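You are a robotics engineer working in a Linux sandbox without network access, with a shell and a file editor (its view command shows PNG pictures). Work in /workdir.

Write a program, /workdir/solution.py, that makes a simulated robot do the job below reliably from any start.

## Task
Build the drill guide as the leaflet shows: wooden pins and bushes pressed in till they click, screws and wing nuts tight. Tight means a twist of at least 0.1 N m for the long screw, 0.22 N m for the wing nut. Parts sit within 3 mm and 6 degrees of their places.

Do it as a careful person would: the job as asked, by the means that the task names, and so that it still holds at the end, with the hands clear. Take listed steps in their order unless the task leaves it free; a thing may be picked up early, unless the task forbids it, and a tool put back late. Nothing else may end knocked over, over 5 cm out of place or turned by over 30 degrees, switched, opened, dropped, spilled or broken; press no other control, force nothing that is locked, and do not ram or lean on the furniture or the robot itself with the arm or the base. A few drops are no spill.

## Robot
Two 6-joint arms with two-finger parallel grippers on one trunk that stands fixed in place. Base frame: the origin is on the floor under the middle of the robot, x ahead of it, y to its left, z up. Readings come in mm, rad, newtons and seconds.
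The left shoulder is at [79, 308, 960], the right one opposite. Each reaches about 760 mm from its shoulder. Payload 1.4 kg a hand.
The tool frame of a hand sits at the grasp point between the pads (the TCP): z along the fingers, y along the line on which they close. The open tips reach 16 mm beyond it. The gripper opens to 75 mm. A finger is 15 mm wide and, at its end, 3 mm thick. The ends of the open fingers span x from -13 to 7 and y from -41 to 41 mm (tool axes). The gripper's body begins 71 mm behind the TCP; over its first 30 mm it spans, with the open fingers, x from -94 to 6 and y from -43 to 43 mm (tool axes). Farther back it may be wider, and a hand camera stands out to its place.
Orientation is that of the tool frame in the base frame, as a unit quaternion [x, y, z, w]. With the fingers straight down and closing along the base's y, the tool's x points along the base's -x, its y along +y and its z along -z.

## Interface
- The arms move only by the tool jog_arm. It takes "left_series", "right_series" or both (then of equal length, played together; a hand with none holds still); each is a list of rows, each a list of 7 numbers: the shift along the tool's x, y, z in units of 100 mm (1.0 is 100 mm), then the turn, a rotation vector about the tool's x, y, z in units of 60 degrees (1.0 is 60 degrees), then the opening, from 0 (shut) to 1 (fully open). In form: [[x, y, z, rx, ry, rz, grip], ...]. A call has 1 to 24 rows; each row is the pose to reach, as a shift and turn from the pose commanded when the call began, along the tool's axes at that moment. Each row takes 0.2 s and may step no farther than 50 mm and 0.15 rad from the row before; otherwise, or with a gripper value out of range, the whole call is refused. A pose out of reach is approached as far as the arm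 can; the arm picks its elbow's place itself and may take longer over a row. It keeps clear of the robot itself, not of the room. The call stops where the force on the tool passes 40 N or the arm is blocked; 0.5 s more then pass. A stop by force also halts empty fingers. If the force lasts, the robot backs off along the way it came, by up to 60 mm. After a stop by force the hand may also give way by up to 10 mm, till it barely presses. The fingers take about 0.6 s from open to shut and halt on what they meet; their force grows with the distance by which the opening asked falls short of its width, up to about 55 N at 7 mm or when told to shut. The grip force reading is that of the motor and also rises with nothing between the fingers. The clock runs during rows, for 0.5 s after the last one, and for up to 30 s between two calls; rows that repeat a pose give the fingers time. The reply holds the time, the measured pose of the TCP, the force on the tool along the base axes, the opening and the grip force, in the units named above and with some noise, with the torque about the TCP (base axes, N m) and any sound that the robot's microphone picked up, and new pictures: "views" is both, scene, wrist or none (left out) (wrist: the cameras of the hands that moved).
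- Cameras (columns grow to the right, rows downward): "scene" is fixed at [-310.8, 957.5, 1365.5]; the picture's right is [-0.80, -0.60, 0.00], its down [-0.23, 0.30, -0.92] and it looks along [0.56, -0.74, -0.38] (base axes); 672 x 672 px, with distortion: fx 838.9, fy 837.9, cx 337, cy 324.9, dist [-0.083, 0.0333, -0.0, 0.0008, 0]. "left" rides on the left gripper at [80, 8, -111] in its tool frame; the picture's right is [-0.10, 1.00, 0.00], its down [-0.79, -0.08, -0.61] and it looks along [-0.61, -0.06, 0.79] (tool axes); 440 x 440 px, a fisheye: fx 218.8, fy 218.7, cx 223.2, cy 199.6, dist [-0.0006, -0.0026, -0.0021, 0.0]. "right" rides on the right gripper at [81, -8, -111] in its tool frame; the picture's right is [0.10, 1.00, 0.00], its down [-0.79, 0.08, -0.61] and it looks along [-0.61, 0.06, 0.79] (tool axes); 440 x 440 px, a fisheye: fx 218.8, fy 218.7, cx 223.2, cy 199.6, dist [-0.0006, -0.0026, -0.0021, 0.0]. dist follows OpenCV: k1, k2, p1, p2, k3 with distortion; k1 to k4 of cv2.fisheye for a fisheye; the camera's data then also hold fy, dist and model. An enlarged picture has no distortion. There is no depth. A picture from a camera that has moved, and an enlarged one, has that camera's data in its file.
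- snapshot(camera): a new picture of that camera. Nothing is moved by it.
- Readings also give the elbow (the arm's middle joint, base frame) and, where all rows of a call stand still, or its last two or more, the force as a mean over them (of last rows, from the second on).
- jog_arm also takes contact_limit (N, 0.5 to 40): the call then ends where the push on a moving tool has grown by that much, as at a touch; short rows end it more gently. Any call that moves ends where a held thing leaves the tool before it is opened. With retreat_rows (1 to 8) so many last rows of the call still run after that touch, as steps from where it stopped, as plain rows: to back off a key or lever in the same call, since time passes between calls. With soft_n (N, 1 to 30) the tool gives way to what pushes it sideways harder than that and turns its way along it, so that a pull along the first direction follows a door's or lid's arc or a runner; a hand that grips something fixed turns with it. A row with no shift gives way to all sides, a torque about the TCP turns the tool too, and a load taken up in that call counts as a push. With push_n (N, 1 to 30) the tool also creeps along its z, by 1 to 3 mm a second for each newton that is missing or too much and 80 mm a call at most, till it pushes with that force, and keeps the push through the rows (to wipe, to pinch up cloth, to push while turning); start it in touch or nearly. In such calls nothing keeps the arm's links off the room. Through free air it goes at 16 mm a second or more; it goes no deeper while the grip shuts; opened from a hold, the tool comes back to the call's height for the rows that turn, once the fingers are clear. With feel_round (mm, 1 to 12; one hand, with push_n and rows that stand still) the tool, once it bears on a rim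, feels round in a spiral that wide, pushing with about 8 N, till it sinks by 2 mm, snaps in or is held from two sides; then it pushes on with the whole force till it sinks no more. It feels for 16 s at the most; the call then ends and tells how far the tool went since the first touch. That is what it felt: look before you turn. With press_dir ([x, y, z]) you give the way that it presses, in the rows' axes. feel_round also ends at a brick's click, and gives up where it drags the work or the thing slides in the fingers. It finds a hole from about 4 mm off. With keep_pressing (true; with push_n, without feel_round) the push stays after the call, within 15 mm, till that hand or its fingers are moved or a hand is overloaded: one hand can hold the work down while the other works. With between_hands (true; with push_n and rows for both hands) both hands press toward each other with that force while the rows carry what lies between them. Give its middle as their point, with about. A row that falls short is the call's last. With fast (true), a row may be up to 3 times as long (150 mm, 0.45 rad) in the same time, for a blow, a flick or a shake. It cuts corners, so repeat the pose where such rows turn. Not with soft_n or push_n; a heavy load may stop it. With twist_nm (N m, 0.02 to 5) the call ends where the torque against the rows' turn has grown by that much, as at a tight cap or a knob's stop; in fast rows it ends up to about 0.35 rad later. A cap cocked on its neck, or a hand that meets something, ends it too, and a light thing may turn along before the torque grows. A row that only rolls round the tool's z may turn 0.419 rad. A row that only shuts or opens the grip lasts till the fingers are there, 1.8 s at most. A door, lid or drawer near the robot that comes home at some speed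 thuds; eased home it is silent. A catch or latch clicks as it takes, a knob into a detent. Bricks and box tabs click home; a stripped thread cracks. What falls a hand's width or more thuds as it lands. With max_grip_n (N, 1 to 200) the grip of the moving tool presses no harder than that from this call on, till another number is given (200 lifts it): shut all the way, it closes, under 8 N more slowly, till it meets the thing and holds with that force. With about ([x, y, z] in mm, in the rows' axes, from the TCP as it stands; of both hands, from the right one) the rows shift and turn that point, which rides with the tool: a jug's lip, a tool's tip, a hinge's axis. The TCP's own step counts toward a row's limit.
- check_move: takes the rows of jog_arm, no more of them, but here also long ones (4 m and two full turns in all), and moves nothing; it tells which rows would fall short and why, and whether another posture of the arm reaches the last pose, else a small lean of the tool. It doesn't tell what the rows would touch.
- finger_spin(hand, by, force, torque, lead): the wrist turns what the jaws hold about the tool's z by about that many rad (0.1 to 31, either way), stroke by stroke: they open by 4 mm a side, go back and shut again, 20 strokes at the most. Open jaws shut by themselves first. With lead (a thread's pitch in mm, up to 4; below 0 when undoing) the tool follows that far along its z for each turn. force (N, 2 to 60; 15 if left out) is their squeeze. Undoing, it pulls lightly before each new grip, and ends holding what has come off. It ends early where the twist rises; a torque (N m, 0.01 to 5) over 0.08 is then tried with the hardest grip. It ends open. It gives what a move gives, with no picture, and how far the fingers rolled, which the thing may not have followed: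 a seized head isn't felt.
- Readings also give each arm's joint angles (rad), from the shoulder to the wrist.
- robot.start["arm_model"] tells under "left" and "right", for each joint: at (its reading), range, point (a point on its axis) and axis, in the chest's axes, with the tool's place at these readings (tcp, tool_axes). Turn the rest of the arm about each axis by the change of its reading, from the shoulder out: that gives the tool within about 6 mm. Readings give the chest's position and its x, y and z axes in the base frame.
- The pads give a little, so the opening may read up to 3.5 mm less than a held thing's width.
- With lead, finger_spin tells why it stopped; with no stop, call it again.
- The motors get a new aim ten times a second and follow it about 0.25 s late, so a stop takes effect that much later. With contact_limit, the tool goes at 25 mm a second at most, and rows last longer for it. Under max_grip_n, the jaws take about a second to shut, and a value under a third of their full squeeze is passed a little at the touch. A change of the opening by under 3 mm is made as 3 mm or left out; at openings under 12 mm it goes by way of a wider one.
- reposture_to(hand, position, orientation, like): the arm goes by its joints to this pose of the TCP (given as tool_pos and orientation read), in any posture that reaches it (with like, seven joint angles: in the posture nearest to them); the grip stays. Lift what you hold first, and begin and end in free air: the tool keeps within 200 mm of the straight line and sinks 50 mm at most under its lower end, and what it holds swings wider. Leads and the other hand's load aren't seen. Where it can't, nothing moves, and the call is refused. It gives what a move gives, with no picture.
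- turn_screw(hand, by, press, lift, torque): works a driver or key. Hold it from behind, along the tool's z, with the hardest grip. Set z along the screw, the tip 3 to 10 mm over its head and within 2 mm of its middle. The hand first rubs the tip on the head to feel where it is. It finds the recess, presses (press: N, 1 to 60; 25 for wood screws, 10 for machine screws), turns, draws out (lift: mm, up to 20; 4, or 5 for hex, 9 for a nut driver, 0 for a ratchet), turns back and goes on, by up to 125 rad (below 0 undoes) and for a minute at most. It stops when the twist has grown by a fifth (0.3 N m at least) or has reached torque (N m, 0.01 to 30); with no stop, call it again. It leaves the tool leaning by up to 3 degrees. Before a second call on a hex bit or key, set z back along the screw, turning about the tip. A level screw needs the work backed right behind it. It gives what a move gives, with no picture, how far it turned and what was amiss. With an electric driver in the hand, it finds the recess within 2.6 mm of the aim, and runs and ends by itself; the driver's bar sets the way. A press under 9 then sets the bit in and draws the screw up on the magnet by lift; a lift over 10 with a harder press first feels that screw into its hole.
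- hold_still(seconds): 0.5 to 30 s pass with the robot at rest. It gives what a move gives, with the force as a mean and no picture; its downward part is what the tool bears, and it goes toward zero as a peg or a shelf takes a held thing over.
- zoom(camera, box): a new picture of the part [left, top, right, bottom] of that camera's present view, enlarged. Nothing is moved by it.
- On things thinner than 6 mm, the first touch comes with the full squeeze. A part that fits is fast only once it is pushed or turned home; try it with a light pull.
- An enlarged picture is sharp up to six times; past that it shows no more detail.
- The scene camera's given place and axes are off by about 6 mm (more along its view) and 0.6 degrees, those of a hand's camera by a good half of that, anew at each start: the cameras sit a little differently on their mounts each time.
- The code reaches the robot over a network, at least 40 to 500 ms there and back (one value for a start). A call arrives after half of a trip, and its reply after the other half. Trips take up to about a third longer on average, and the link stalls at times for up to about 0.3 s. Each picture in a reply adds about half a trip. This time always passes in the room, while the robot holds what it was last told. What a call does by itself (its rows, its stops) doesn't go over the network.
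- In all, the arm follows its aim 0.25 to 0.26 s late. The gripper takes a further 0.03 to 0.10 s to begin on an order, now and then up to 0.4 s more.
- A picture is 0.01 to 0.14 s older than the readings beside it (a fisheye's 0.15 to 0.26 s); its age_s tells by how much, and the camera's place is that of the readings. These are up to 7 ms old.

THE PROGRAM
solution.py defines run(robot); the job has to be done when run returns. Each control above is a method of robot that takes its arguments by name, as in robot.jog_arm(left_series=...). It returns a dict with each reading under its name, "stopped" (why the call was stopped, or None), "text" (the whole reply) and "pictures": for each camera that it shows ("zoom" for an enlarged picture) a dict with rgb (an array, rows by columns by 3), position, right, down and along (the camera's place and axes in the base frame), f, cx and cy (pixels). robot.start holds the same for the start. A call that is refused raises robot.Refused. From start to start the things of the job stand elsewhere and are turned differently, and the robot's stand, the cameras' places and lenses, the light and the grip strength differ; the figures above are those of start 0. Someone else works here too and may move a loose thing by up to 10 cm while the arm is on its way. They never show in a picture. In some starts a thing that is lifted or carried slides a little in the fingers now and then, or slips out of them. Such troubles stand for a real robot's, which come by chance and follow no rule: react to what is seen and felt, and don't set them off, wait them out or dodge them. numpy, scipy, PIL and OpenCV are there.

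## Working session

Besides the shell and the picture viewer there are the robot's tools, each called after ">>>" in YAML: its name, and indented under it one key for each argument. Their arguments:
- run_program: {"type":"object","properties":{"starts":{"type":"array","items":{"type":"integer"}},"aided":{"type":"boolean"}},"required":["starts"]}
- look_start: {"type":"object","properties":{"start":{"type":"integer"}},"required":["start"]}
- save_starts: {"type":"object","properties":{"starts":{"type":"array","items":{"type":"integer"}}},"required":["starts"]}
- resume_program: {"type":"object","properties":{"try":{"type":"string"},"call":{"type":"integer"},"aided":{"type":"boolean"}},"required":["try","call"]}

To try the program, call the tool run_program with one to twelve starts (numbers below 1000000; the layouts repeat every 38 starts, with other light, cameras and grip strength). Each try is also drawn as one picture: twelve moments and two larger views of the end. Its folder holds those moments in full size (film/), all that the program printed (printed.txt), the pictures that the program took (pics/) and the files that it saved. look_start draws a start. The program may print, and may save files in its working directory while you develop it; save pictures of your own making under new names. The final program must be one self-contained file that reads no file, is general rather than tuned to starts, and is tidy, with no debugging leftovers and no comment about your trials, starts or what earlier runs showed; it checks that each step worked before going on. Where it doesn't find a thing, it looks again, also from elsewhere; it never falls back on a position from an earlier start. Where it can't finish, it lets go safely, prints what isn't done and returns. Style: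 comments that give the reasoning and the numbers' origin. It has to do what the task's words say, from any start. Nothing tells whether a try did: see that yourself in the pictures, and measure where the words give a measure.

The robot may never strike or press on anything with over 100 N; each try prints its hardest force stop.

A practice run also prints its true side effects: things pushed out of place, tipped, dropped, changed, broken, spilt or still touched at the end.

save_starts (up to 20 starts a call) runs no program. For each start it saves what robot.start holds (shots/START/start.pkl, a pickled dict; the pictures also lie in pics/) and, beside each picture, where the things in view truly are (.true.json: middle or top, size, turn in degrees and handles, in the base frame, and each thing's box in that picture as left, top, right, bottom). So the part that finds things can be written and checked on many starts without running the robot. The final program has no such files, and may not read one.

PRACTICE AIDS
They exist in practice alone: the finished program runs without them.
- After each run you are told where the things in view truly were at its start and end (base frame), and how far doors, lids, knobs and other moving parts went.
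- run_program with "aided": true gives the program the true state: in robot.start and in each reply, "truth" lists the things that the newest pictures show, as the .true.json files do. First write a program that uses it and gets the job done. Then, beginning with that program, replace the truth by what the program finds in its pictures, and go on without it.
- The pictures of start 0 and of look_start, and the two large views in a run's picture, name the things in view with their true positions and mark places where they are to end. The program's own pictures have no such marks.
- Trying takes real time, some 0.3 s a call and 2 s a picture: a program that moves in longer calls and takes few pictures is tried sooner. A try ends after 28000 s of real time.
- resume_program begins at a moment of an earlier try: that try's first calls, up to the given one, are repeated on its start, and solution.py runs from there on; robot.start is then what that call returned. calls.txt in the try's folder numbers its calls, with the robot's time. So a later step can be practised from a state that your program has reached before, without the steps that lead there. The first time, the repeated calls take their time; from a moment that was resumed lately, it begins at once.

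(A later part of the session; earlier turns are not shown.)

```bash
cd /workdir && wc -l src/* && ls -la --time-style=full-iso runs/074_start1 | head -20 && for s in 1 3 6 7 8 9 10 11 12 13 15 19; do stat -c '%y %n' runs/074_start$s/calls.txt; tail -1 runs/074_start$s/calls.txt | cut -c1-100; done
```

```text
   199 src/10_geometry.py
    70 src/20_bench.py
   285 src/30_arm.py
   183 src/40_views.py
   154 src/45_fit.py
   220 src/50_cell.py
   210 src/55_survey.py
   205 src/60_parts.py
   201 src/65_grasps.py
   155 src/70_handling.py
   248 src/75_seating.py
   125 src/78_turning.py
   176 src/80_staging.py
   140 src/85_board.py
   107 src/88_search.py
   119 src/90_job.py
  2797 total
total 40492
drwxr-xr-x   4 agent agent   12288 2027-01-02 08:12:31.757523542 +0000 .
drwxr-xr-x 118 agent agent    4096 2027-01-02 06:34:51.969309372 +0000 ..
-rw-r--r--   1 agent agent   38860 1970-01-01 00:00:00.000000000 +0000 calls.txt
drwxr-xr-x   2 agent agent    4096 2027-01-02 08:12:31.489523532 +0000 film
-rw-r--r--   1 agent agent 1054610 1970-01-01 00:00:00.000000000 +0000 film.png
-rw-r--r--   1 agent agent  426229 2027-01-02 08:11:52.928630093 +0000 log.txt
-rw-r--r--   1 agent agent   42841 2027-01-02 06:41:09.477201838 +0000 n000.jpg
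-rw-r--r--   1 agent agent   44216 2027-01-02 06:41:46.597236836 +0000 n001.jpg
-rw-r--r--   1 agent agent   42594 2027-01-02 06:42:50.186970166 +0000 n002.jpg
-rw-r--r--   1 agent agent   41837 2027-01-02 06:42:58.873382768 +0000 n003.jpg
-rw-r--r--   1 agent agent   56873 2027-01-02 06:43:32.187637462 +0000 n004.jpg
-rw-r--r--   1 agent agent   56628 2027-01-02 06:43:32.247376199 +0000 n005.jpg
-rw-r--r--   1 agent agent   53154 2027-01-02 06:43:55.828044423 +0000 n006.jpg
-rw-r--r--   1 agent agent   52861 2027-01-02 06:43:55.852503712 +0000 n007.jpg
-rw-r--r--   1 agent agent   47507 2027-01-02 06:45:12.990055914 +0000 n008.jpg
-rw-r--r--   1 agent agent   48698 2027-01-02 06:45:30.656580961 +0000 n009.jpg
-rw-r--r--   1 agent agent   47636 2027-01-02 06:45:30.678022520 +0000 n010.jpg
-rw-r--r--   1 agent agent   44570 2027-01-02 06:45:41.214758782 +0000 n011.jpg
-rw-r--r--   1 agent agent   43915 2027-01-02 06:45:41.240356400 +0000 n012.jpg
1970-01-01 00:00:00.000000000 +0000 runs/074_start1/calls.txt
1858 3275.9 s jog_arm
1970-01-01 00:00:00.000000000 +0000 runs/074_start3/calls.txt
2024 4424.5 s jog_arm
1970-01-01 00:00:00.000000000 +0000 runs/074_start6/calls.txt
2093 3944.7 s jog_arm
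1970-01-01 00:00:00.000000000 +0000 runs/074_start7/calls.txt
1993 3470.1 s jog_arm
1970-01-01 00:00:00.000000000 +0000 runs/074_start8/calls.txt
2836 4539.3 s jog_arm
1970-01-01 00:00:00.000000000 +0000 runs/074_start9/calls.txt
1934 3291.2 s jog_arm
1970-01-01 00:00:00.000000000 +0000 runs/074_start10/calls.txt
2074 3588.7 s jog_arm
1970-01-01 00:00:00.000000000 +0000 runs/074_start11/calls.txt
1993 3052.9 s jog_arm
1970-01-01 00:00:00.000000000 +0000 runs/074_start12/calls.txt
1069 1459.3 s jog_arm
1970-01-01 00:00:00.000000000 +0000 runs/074_start13/calls.txt
3112 4455.7 s jog_arm
1970-01-01 00:00:00.000000000 +0000 runs/074_start15/calls.txt
2282 4328.0 s jog_arm
1970-01-01 00:00:00.000000000 +0000 runs/074_start19/calls.txt
2147 4280.3 s jog_arm
```

```bash
cd /workdir && cat src/30_arm* src/50_cell*
```

```text
# ======================================================================================
# The arms
# ======================================================================================

# Joint ranges and link lengths are those of robot.start["arm_model"], written for the six
# joints that move: base yaw, shoulder, elbow, wrist pitch, wrist yaw, roll.
JOINT_LOW = np.array([-2.5, -1.536, -1.536, -1.536, -1.536, -2.059])
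JOINT_HIGH = np.array([2.5, 2.059, 1.483, 1.536, 1.536, 2.059])
JOINT_AXES = np.array([Z, Y, Y, Y, Z, X])
LINKS = np.array([(20, 0, 0), (0, 0, 264), (245, 0, 60), (74, 0, 0), (0, 0, 0), (166.3, 0, -44)], float)
TOOL_AXES = np.array([[0, 0, 1.0], [0, 1, 0], [-1, 0, 0]])
STIFFNESS = np.array([72, 72, 72, 9, 8, 10.0])  # N m per rad, from pressing on the mat
FLEX = 0.25  # mm per N: by so much the readings go on down when the tool is held up
LINK_MASSES = np.array([0, 1.4, 1.0, 0.45, 0.4, 0.7])  # kg, rough: they only shape the sag


def chain(q):
    """The frame of each link at its joint, and last the tool's pose, from the arm's foot."""
    frames, R, p = [], np.eye(3), np.zeros(3)
    for angle, axis, link in zip(q, JOINT_AXES, LINKS):
        R = R @ turn(axis * angle)
        frames.append(pose(p, R))
        p = p + R @ link
    return frames + [pose(p, R @ TOOL_AXES)]


def joints_for(T):
    """Joint angles for a tool pose (or a stack of them), elbow up. Out of reach, the arm is stretched."""
    wrist = T[..., :3, 3] - 166.3 * T[..., :3, 2] - 44 * T[..., :3, 0]
    yaw = np.arctan2(wrist[..., 1], wrist[..., 0])
    cos, sin = np.cos(yaw)[..., None], np.sin(yaw)[..., None]
    outward, sideways = cos * T[..., 0, :3] + sin * T[..., 1, :3], cos * T[..., 1, :3] - sin * T[..., 0, :3]
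    side, roll = np.arcsin(np.clip(sideways[..., 2], -1, 1)), np.arctan2(sideways[..., 0], sideways[..., 1])
    pitch = np.arctan2(-T[..., 2, 2], outward[..., 2])
    out, up = np.hypot(wrist[..., 0], wrist[..., 1]) - 20 - 74 * np.cos(pitch), wrist[..., 2] + 74 * np.sin(pitch)
    upper, fore = 264, np.hypot(245, 60)
    bend = np.arccos(np.clip((out ** 2 + up ** 2 - upper ** 2 - fore ** 2) / (2 * upper * fore), -1, 1))
    shoulder = np.arctan2(out, up) - np.arctan2(fore * np.sin(bend), upper + fore * np.cos(bend))
    elbow = bend - np.arctan2(245, 60)
    return np.stack([yaw, shoulder, elbow, pitch - shoulder - elbow, side, roll], -1)


def weight_torques(q):
    """What the arm's own weight puts on each joint, N m."""
    frames = chain(q)
    origins = np.array([frame[:3, 3] for frame in frames]) / 1000
    weights = np.outer(LINK_MASSES, -9.81 * Z)
    moments = np.cross((origins[:-1] + origins[1:]) / 2, weights)
    about_joints = np.cumsum(moments[::-1], 0)[::-1] - np.cross(origins[:-1], np.cumsum(weights[::-1], 0)[::-1])
    return np.array([frame[:3, :3] @ axis @ m for frame, axis, m in zip(frames, JOINT_AXES, about_joints)])


def levers(q):
    """How far (m) the fingertips move for one rad of each joint."""
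    frames = chain(q)
    tip = place(frames[-1], 12 * Z)
    return np.array([np.cross(frame[:3, :3] @ axis, tip - frame[:3, 3]) for frame, axis in zip(frames, JOINT_AXES)]) / 1000


USUAL_TORQUES = weight_torques([0, 0.7, -0.2, 0.9, 0, 0])  # at work over the mat


def finger_pieces(opening):
    """The two fingers as convex pieces in the tool's frame: a blunt tip, a wedge and a long heel.

    The tips end at 16 mm, but are felt to touch about 1 mm sooner.
    """
    sections = [(17, -5, 3), (-11, -30, 7.5), (-35, -54, 17), (-48, -96, 22), (-71, -96, 28)]  # z, back edge, thickness
    return [np.vstack([block((back, 6.5), side * (opening / 2 + np.array([0, thick])), (z,))
                       for z, back, thick in piece])
            for side in (-1, 1) for piece in (sections[:2], sections[1:3], sections[2:])]


HAND_PIECES = [block((-96, 8), (-45, 45), (-88, -66)), block((-74, -14), (-30, 30), (-205, -88))]
CAMERA_PIECES = [np.array([(x, y, z) for x, z in ((82, -137), (99, -124), (87, -106), (70, -119)) for y in (-22, 22)], float),
                 block((-14, 72), (-14, 14), (-128, -116))]

# An arm's errors: its foot's place (3), joint zeros (6), sag per N m (6), the camera's seat
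# (3 + 3) and the foot's tilt (2). The spreads follow the figures given for the robot.
ERROR_SPREAD = np.r_[150, 150, 3, [0.02] * 6, 1e-5, 0.0015, 0.0015, 0.008, 0.008, 1e-5,
                     [3.5] * 3, [0.007] * 3, [0.012] * 2]


class Arm:
    """One arm. Its methods take and give true poses in the bench's frame."""

    def __init__(self, robot, name, latest):
        self.robot, self.name, self.latest = robot, name, latest
        self.side = 1 if name == "left" else -1
        self.foot = np.array([60.0, 300.0 * self.side, 960.0])
        self.errors = np.zeros(len(ERROR_SPREAD))
        self.lens = {key: value for key, value in robot.start["pictures"][name].items() if key != "rgb"}
        self.mount = inverse(self.read_pose()) @ shifted(camera_pose(self.lens), -self.foot)
        self.opening, self.aim = 75.0, self.read_pose()
        self.held, self.hold = None, None  # what the fingers hold, and its pose in the tool's frame
        self.span, self.taken_from = 0.0, None  # the opening with which it was taken, and how it lay
        self.free = 0.0  # the upward force that is read with nothing borne
        self.heard = ""  # the sounds that came with this arm's moves

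    # ---- between readings and truth

    def read(self, what):
        return self.latest[f"{self.name}_{what}"]

    def read_pose(self):
        axes = Rotation.from_quat(self.read("orientation")).as_matrix()
        return pose(np.array(self.read("tool_pos")) - self.foot, axes)

    def base(self):
        return self.foot + self.errors[:3]

    def stand(self, errors):
        return pose(self.foot + errors[:3], turn((*errors[21:23], 0)))

    def flange(self, q, torques, errors):
        return self.stand(errors) @ chain(q + errors[3:9] + errors[9:15] * torques)[-1]

    def seat(self, errors):
        return pose(errors[15:18], turn(errors[18:21]))

    def true_pose(self, reading):
        q = joints_for(reading)
        return self.flange(q, weight_torques(q), self.errors)

    def joints(self, T):
        """The joint readings at which the tool truly is at T."""
        q = joints_for(inverse(self.stand(self.errors)) @ T) - self.errors[3:9]
        return q - self.errors[9:15] * weight_torques(q)

    def pose(self):
        return self.true_pose(self.read_pose())

    def eye(self):
        """The camera's true pose in the tool's frame."""
        return self.mount @ self.seat(self.errors)

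    def width(self):
        return self.read("gripper_width")

    def slack(self, T):
        """How far (rad) the joints stay from their limits and from a straight elbow at T."""
        q = joints_for(inverse(self.stand(self.errors)) @ T)
        read = q - self.errors[3:9] - self.errors[9:15] * USUAL_TORQUES
        straight = np.minimum(q[..., 2], read[..., 2]) + np.arctan2(245, 60) - 0.25
        return np.minimum(np.minimum(read - JOINT_LOW, JOINT_HIGH - read).min(-1), straight)

    def off_body(self, T):
        """The room (mm) that is left at T between the hand and the robot's own shelf and feet.

        check_move shows that it keeps the camera's middle 40 mm from them, and the fingers,
        counted as wide open, 20 mm. The shelf ends 90 mm ahead of the shoulders and 90 mm
        under them; the camera keeps 50 mm higher still, or the shelf would block its view.
        """
        points = place(self.aim_for(T), np.vstack([self.mount[:3, 3], *finger_pieces(75)]))
        points[0, 2] -= 50
        shelf = np.hypot(np.maximum(points[:, 0] - 90, 0), np.maximum(points[:, 2] + 90, 0))
        room = np.minimum(shelf, np.hypot(points[:, 0], points[:, 1]) - 50)
        return min(room[0] - 40, room[1:].min() - 20)

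    # ---- moving

    def call(self, control, **arguments):
        reply = getattr(self.robot, control)(**arguments)
        self.latest.update(reply)
        self.heard += f"{reply.get('heard') or ''} "
        if reply.get("heard"):  # DEV
            note("HEARD", reply["heard"])  # DEV
        if self.held and self.opening == 0 and abs(self.width() - self.span) > 2.5:
            self.span = self.width()
            self.anchor()
            raise Lost(self.held, "has slipped in the fingers" if self.span > 1.5 else "has slipped out of the fingers")
        return reply

    def jog(self, rows, **options):
        return self.call("jog_arm", **{f"{self.name}_series": rows}, **options)

    def send(self, aims, **options):
        """Runs through aims, given as the poses that would be read. Returns why it stopped early, if it did."""
        path = [self.aim]
        for aim in aims:
            distance, angle = gap(path[-1], aim)
            count = int(np.ceil(max(distance / 48, angle / 0.146) / (3 if options.get("fast") else 1)))
            path += [blend(path[-1], aim, i / count) for i in range(1, count)] + [aim]
        for first in range(1, len(path), 24):
            steps = inverse(self.aim) @ path[first:first + 24]
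            reply = self.jog([[*(T[:3, 3] / 100).tolist(), *(turn_vector(T) / np.radians(60)).tolist(),
                               self.opening / 75] for T in steps], **options)
            if reply["stopped"] or "out of reach" in reply["text"]:
                self.anchor()
                return reply["stopped"] or "a pose was out of reach"
            self.aim = path[first + len(steps) - 1]
        return None

    def anchor(self):
        """Makes the present pose the commanded one, where that is no longer known."""
        self.call("reposture_to", hand=self.name, position=self.read("tool_pos"),
                  orientation=self.read("orientation"), like=self.read("joint angles"))
        self.aim = self.read_pose()

    def aim_for(self, T, push=0.0):
        """What to aim at for the tool to be at T and to push down there (N)."""
        q = self.joints(T)
        return chain(q - levers(q) @ Z * push / STIFFNESS)[-1]

    def line(self, goal, step=20.0, swing=0.12):
        start = self.pose()
        distance, angle = gap(start, goal)
        count = int(np.ceil(max(distance / step, angle / swing, 1)))
        return [blend(start, goal, (i + 1) / count) for i in range(count)]

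    def follow(self, poses, wait=2, **options):
        """Runs through poses, bearing what is held. The rows of waiting let the arm come to rest."""
        weight = WEIGHTS.get(self.held.kind, 0) if self.held else 0
        aims = [self.aim_for(T, -weight) for T in poses]
        return self.send(aims + aims[-1:] * wait, **options)

    def aim_moved(self, shift, push=0.0):
        """The aim moved on by a shift (mm) and by more downward push (N).

        Sideways shifts go mostly to the soft wrist joints: the friction of shoulder and elbow
        would swallow them, and in touch they then change the downward push least.
        """
        arms = levers(joints_for(self.read_pose()))
        yields = arms / STIFFNESS[:, None]
        force = np.linalg.solve(arms.T @ yields, np.multiply(shift, (1, 1, 0)) / 1000) - push * Z
        return chain(joints_for(shifted(self.aim, Z * shift[2])) + yields @ force)[-1]

    def nudge(self, shift=(0, 0, 0), push=0.0, rows=1, wait=2):
        goal = self.aim_moved(shift, push)
        return self.send([blend(self.aim, goal, min((i + 1) / rows, 1)) for i in range(rows + wait)])

    def wiggle(self, *radii):
        """Circles the aim round its place. In touch that is a sideways force of 1 N for 4 mm."""
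        return self.send([self.aim_moved(point) for radius in radii for point in circle(radius, 0, count=6)] + [self.aim] * 2)

    def trim(self, goal, across=0.6, up=1.5, tries=5):
        """Takes out the few mm by which friction and sag leave the tool off a pose."""
        for _ in range(tries):
            miss = goal[:3, 3] - self.pose()[:3, 3]
            off = np.array([np.hypot(*miss[:2]) > across] * 2 + [abs(miss[2]) > up])
            if not off.any() or self.nudge(np.clip(miss * off * 0.9, -6, 6)):
                break

    def rise(self, height):
        """Straight up, slowly, as the fingers or the part may still be between things. Friction swallows the first 5 mm."""
        steps = [shifted(self.pose(), Z * dz) for dz in np.arange(height + 5, 1, -4.0)[::-1]]
        self.follow([T for T in steps if self.slack(T) > 0] or [self.pose()])

    def relax(self):
        """Takes the push off, so that the arm does not spring when it lets go, but stays in touch."""
        load = self.bearing() - self.free
        if load > 2:
            rest, rows = shifted(self.read_pose(), Z * FLEX * (load - 1)), int(load / 4) + 2
            self.send([blend(self.aim, rest, min((i + 1) / rows, 1)) for i in range(rows + 1)])

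    def bearing(self):
        """The upward force on the tool. It is good to about 1 N; the sideways ones are not."""
        return self.read("contact_force")[2]

    def twist(self):
        """The torque (N m) of the roll joint. Its lag behind the aim tells that better than the reading."""
        return STIFFNESS[5] * turn_vector(inverse(self.read_pose()) @ self.aim)[2]

    def grip(self, opening, **options):
        """Moves the fingers alone and returns the opening that they reach."""
        self.opening = float(np.clip(opening, 0, 75))
        self.jog([[0.0] * 6 + [self.opening / 75]] * 3, **options)
        return self.width()

    # ---- looking

    def snapshot(self):
        return View(self, self.robot.snapshot(camera=self.name)["pictures"][self.name])

    def close_up(self, points, margin=6.0):
        """An enlarged picture that holds the given points, with a margin in mm."""
        local = place(inverse(self.pose() @ self.eye()), np.atleast_2d(points))
        pixels = project(self.lens, local)
        half = np.ptp(pixels, axis=0).max() / 2 + margin * self.lens["f"] / np.linalg.norm(local, axis=1).min()
        half = np.clip(half, 37, 150)  # a box of 74 px is the sixfold enlargement
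        centre = np.clip((pixels.min(0) + pixels.max(0)) / 2, half, 439 - half)
        box = np.r_[centre - half, centre + half].tolist()
        return View(self, self.robot.zoom(camera=self.name, box=box)["pictures"]["zoom"])


# ======================================================================================
# Keeping clear of things
# ======================================================================================

def with_margins(*groups):
    """Rows of (x, y, z, margin, side): side tells which finger a point moves with."""
    return np.vstack([np.c_[points, np.full(len(points), margin), np.full(len(points), side)]
                      for points, margin, side in groups])


# The farther from the fingertips, the less exactly a point's place is known.
SHUT = finger_pieces(0)
HAND_SKIN = with_margins((skin(SHUT[0], 3), 0, -1), (skin(SHUT[3], 3), 0, 1),
                         *[(skin(SHUT[i], 7), margin, side) for i, margin, side in ((1, 1.5, -1), (2, 4, -1), (4, 1.5, 1), (5, 4, 1))],
                         *[(skin(piece, 11), 5, 0) for piece in HAND_PIECES + CAMERA_PIECES])
FINGER_SKIN = HAND_SKIN[HAND_SKIN[:, 4] != 0]
BODY_SKIN = np.vstack([skin(piece, 45) for piece in (HAND_PIECES[0], CAMERA_PIECES[0])])
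WRIST_SKIN = with_margins((skin(block((-40, 112), (-38, 38), (-40, 88)), 16), 10, 0))  # on the wrist pitch link


def finger_points(opening):
    return FINGER_SKIN[:, :3] + np.outer(FINGER_SKIN[:, 4], Y * opening / 2)


class Thing:
    """A loose part: what kind it is, where it lies and, once it is built in, its seat."""

    def __init__(self, kind, T):
        self.kind, self.solid, self.pose, self.seat = kind, SOLIDS[kind], T, None
        self.lost = False  # then the pose is only a guess
        self.clicked = False
        self.failures = 0  # tries that came to nothing since it was last put down elsewhere

    @property
    def middle(self):
        return place(self.pose, self.solid.middle)

    @property
    def pieces(self):
        return [place(self.pose, corners) for corners in self.solid.parts]


class Obstacles:
    """Convex pieces standing on the bench."""

    FIXED = [(faces_of(piece), piece) for piece in SUPPORTS + FURNITURE]

    def __init__(self, things, fixed=True):
        self.pieces = self.FIXED * fixed + [(faces @ inverse(thing.pose), place(thing.pose, corners)) for thing in things
                                            for faces, corners in zip(thing.solid.pieces, thing.solid.parts)]
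        self.low, self.high = (np.reshape([bound(corners, 0) for _, corners in self.pieces], (-1, 3)) for bound in (np.min, np.max))

    def heights(self):
        """A map of the tops, with a cell for 2 mm, that starts at x = 0 and y = -800."""
        heights = np.zeros((500, 800), np.float32)
        for i in np.argsort(self.high[:, 2]):
            cells = np.int32(self.pieces[i][1][:, 1::-1] / 2 + (400, 0))
            cv2.fillConvexPoly(heights, cv2.convexHull(cells), self.high[i, 2])
        return heights

    def under_body(self, tools):
        """A quick test, for a stack of tool poses, that nothing reaches up to the hand's body."""
        x, y, z = np.moveaxis(tools[:, :3, :3] @ BODY_SKIN.T + tools[:, :3, 3:], 1, 0)
        return (z > self.heights[np.clip(x // 2, 0, 499).astype(int), np.clip(y // 2 + 400, 0, 799).astype(int)] + 3).all(1)

    def clearance(self, points, margins=0.0, enough=12.0):
        """The least room that the points have beyond their margins, counted up to `enough`."""
        margins = np.broadcast_to(margins, len(points))
        reach = enough + margins.max()
        across = np.ascontiguousarray(points.T)
        low, high = self.low[:, :, None] - reach, self.high[:, :, None] + reach
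        for i in np.nonzero(((low[..., 0] < across.max(1)) & (high[..., 0] > across.min(1))).all(1))[0]:
            near, faces = ((across > low[i]) & (across < high[i])).all(0), self.pieces[i][0]
            if near.any():
                enough = min(enough, ((faces[:, :3] @ across[:, near] + faces[:, 3:]).max(0) - margins[near]).min())
        return enough

    def around(self, arm, T, opening, load=None):
        """The room round a hand at T, and round the points (tool frame) of what it carries."""
        points = HAND_SKIN[:, :3] + np.outer(HAND_SKIN[:, 4], Y * opening / 2)
        wrist = shifted(chain(joints_for(shifted(T, -arm.base())))[3], arm.base())
        room = min(self.clearance(place(T, points), HAND_SKIN[:, 3]),
                   self.clearance(place(wrist, WRIST_SKIN[:, :3]), WRIST_SKIN[:, 3]))
        if T[0, 3] - arm.base()[0] < 290:
            room = min(room, arm.off_body(T) - 3)
        return room if load is None else min(room, self.clearance(place(T, load)))


class Cell:
    """The two arms and all that is known of the bench."""

    def __init__(self, robot):
        latest = dict(robot.start)
        self.left, self.right = self.arms = [Arm(robot, name, latest) for name in ("left", "right")]
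        self.things = []
        self.lane = []  # convex pieces: the board's way, which is to be kept free

    def all(self, kind):
        return [thing for thing in self.things if thing.kind == kind]

    @property
    def board(self):
        return self.all("board")[0]

    def loose(self):
        """The small parts that are not built in."""
        return [thing for thing in self.things if not thing.seat and thing.kind not in SLABS]

    def on_board(self):
        """The board, what is built onto it and what lies on it."""
        def rides(thing):
            local = place(inverse(self.board.pose), thing.middle)
            return thing.seat or (abs(local[:2]) < self.board.solid.high[:2]).all() and local[2] > 21

        return [thing for thing in self.things if thing is self.board or rides(thing)]

    def move(self, thing, T):
        """Takes up a new pose of a thing. If it is part of the work, all of the work goes with it."""
        change = T @ inverse(thing.pose)
        for other in self.on_board() if thing is self.board or thing.seat else [thing]:
            other.pose = change @ other.pose

    def obstacles(self, *without):
        held = [arm.held for arm in self.arms]
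        return Obstacles([thing for thing in self.things if thing not in held + list(without)])

    def other(self, arm):
        return self.right if arm is self.left else self.left

    def home(self, arm):
        """Up and to its own side, where the arm is out of the other one's way."""
        return pose(arm.base() + (215, 40 * arm.side + 35, 20), hand_axes(0, 0))

    def park(self, arm):
        if gap(arm.pose(), self.home(arm))[0] > 25:
            self.travel(arm, self.home(arm), alone=False)

    def route(self, arm, start, goal):
        """Poses from start to goal: up, across by the joints, and down; as low as is free.

        Returns the roomiest way that was tried, and by how much (mm) its room falls short.
        """
        obstacles = self.obstacles()
        load = arm.held and place(arm.hold, arm.held.solid.skin)

        def room(T):
            return obstacles.around(arm, T, arm.opening, load) if arm.slack(T) > 0 else -50

        def raised(T, height, pull):
            """Far out it has to be drawn in to get up, and close to the robot pushed out."""
            inward = unit((arm.base() - T[:3, 3]) * (1, 1, 0))
            return shifted(T, Z * max(height - T[2, 3], 0) + inward * pull * (1 if T[0, 3] > arm.errors[0] + 380 else -0.6))

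        def straight(A, B):
            count = int(np.ceil(gap(A, B)[0] / 15))
            return [blend(A, B, (i + 1) / count) for i in range(count)]

        least = [min(6, room(T) - 0.5) for T in (start, goal)]
        lowest, best = min(start[2, 3], goal[2, 3]), (None, np.inf)
        for rise, pull in sorted(itertools.product((0, 25, 50, 80, 120, 170, 230), (0, 25, 60, 120)), key=sum):
            up, down = (raised(T, lowest + rise, pull) for T in (start, goal))
            a, b = arm.joints(up), arm.joints(down)
            count = int(np.ceil(max(abs(b - a) @ (500, 500, 400, 220, 170, 45) / 45, abs(b - a).sum() / 0.17, 1)))
            across = [arm.true_pose(chain(a + (b - a) * (i + 1) / count)[-1]) for i in range(count)]
            legs = straight(start, up), across, straight(down, goal)
            needs, lack = (least[0], 6 if count > 2 else min(least), least[1]), 0.0
            for T, need in ((T, need) for leg, need in zip(legs, needs) for T in leg):
                lack = max(lack, need - room(T))
                if lack >= best[1]:
                    break
            else:
                best = [T for leg in legs for T in leg], lack
            if best[1] == 0:
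                break
        return best

    def spread(self, arm, opening):
        """Sets the opening for the next move, once the fingers are clear of what lies between and beside them."""
        obstacles = self.obstacles()
        swept = np.vstack([finger_points(width) for width in np.linspace(arm.opening, opening, 5)])
        for _ in range(3):
            if abs(opening - arm.opening) < 3 or obstacles.clearance(place(arm.pose(), swept)) > 5:
                break
            arm.rise(8)
        arm.opening = opening

    def travel(self, arm, goal, opening=None, alone=True):
        if alone:
            self.park(self.other(arm))
        if opening is not None:
            self.spread(arm, opening)
        for _ in range(3):
            poses, lack = self.route(arm, arm.pose(), goal)
            if lack > 0:
                there, back = self.route(arm, arm.pose(), self.home(arm)), self.route(arm, self.home(arm), goal)
                if max(there[1], back[1]) < lack:
                    poses, lack = there[0] + back[0], max(there[1], back[1])
            if lack > 4:
                raise NoWay(f"no free way for the {arm.name} hand")
            stopped = arm.follow(poses)
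            if not stopped:
                return
        raise Trouble(f"the {arm.name} arm was stopped on its way: {stopped}")

    def viewpoint(self, arm, x, y, z, yaw, lean):
        """The asked pose, or one drawn back and leant forward till it is free and in reach.

        All of the hand stays 20 mm over the studs, the tallest of the things that may not be known yet.
        """
        obstacles = self.obstacles()
        for back in range(0, 200, 15):
            inward = unit((arm.base() - (x, y, z)) * (1, 1, 0))
            T = pose((x, y, z + back / 4) + back * inward, hand_axes(yaw, lean + back / 8))
            T = shifted(T, Z * max(MAT + 70 - lowest_of_hand(T[None], 75)[0], 0))
            if arm.slack(T) > 0.08 and obstacles.around(arm, T, 75) >= 12:
                return T
        return None
```

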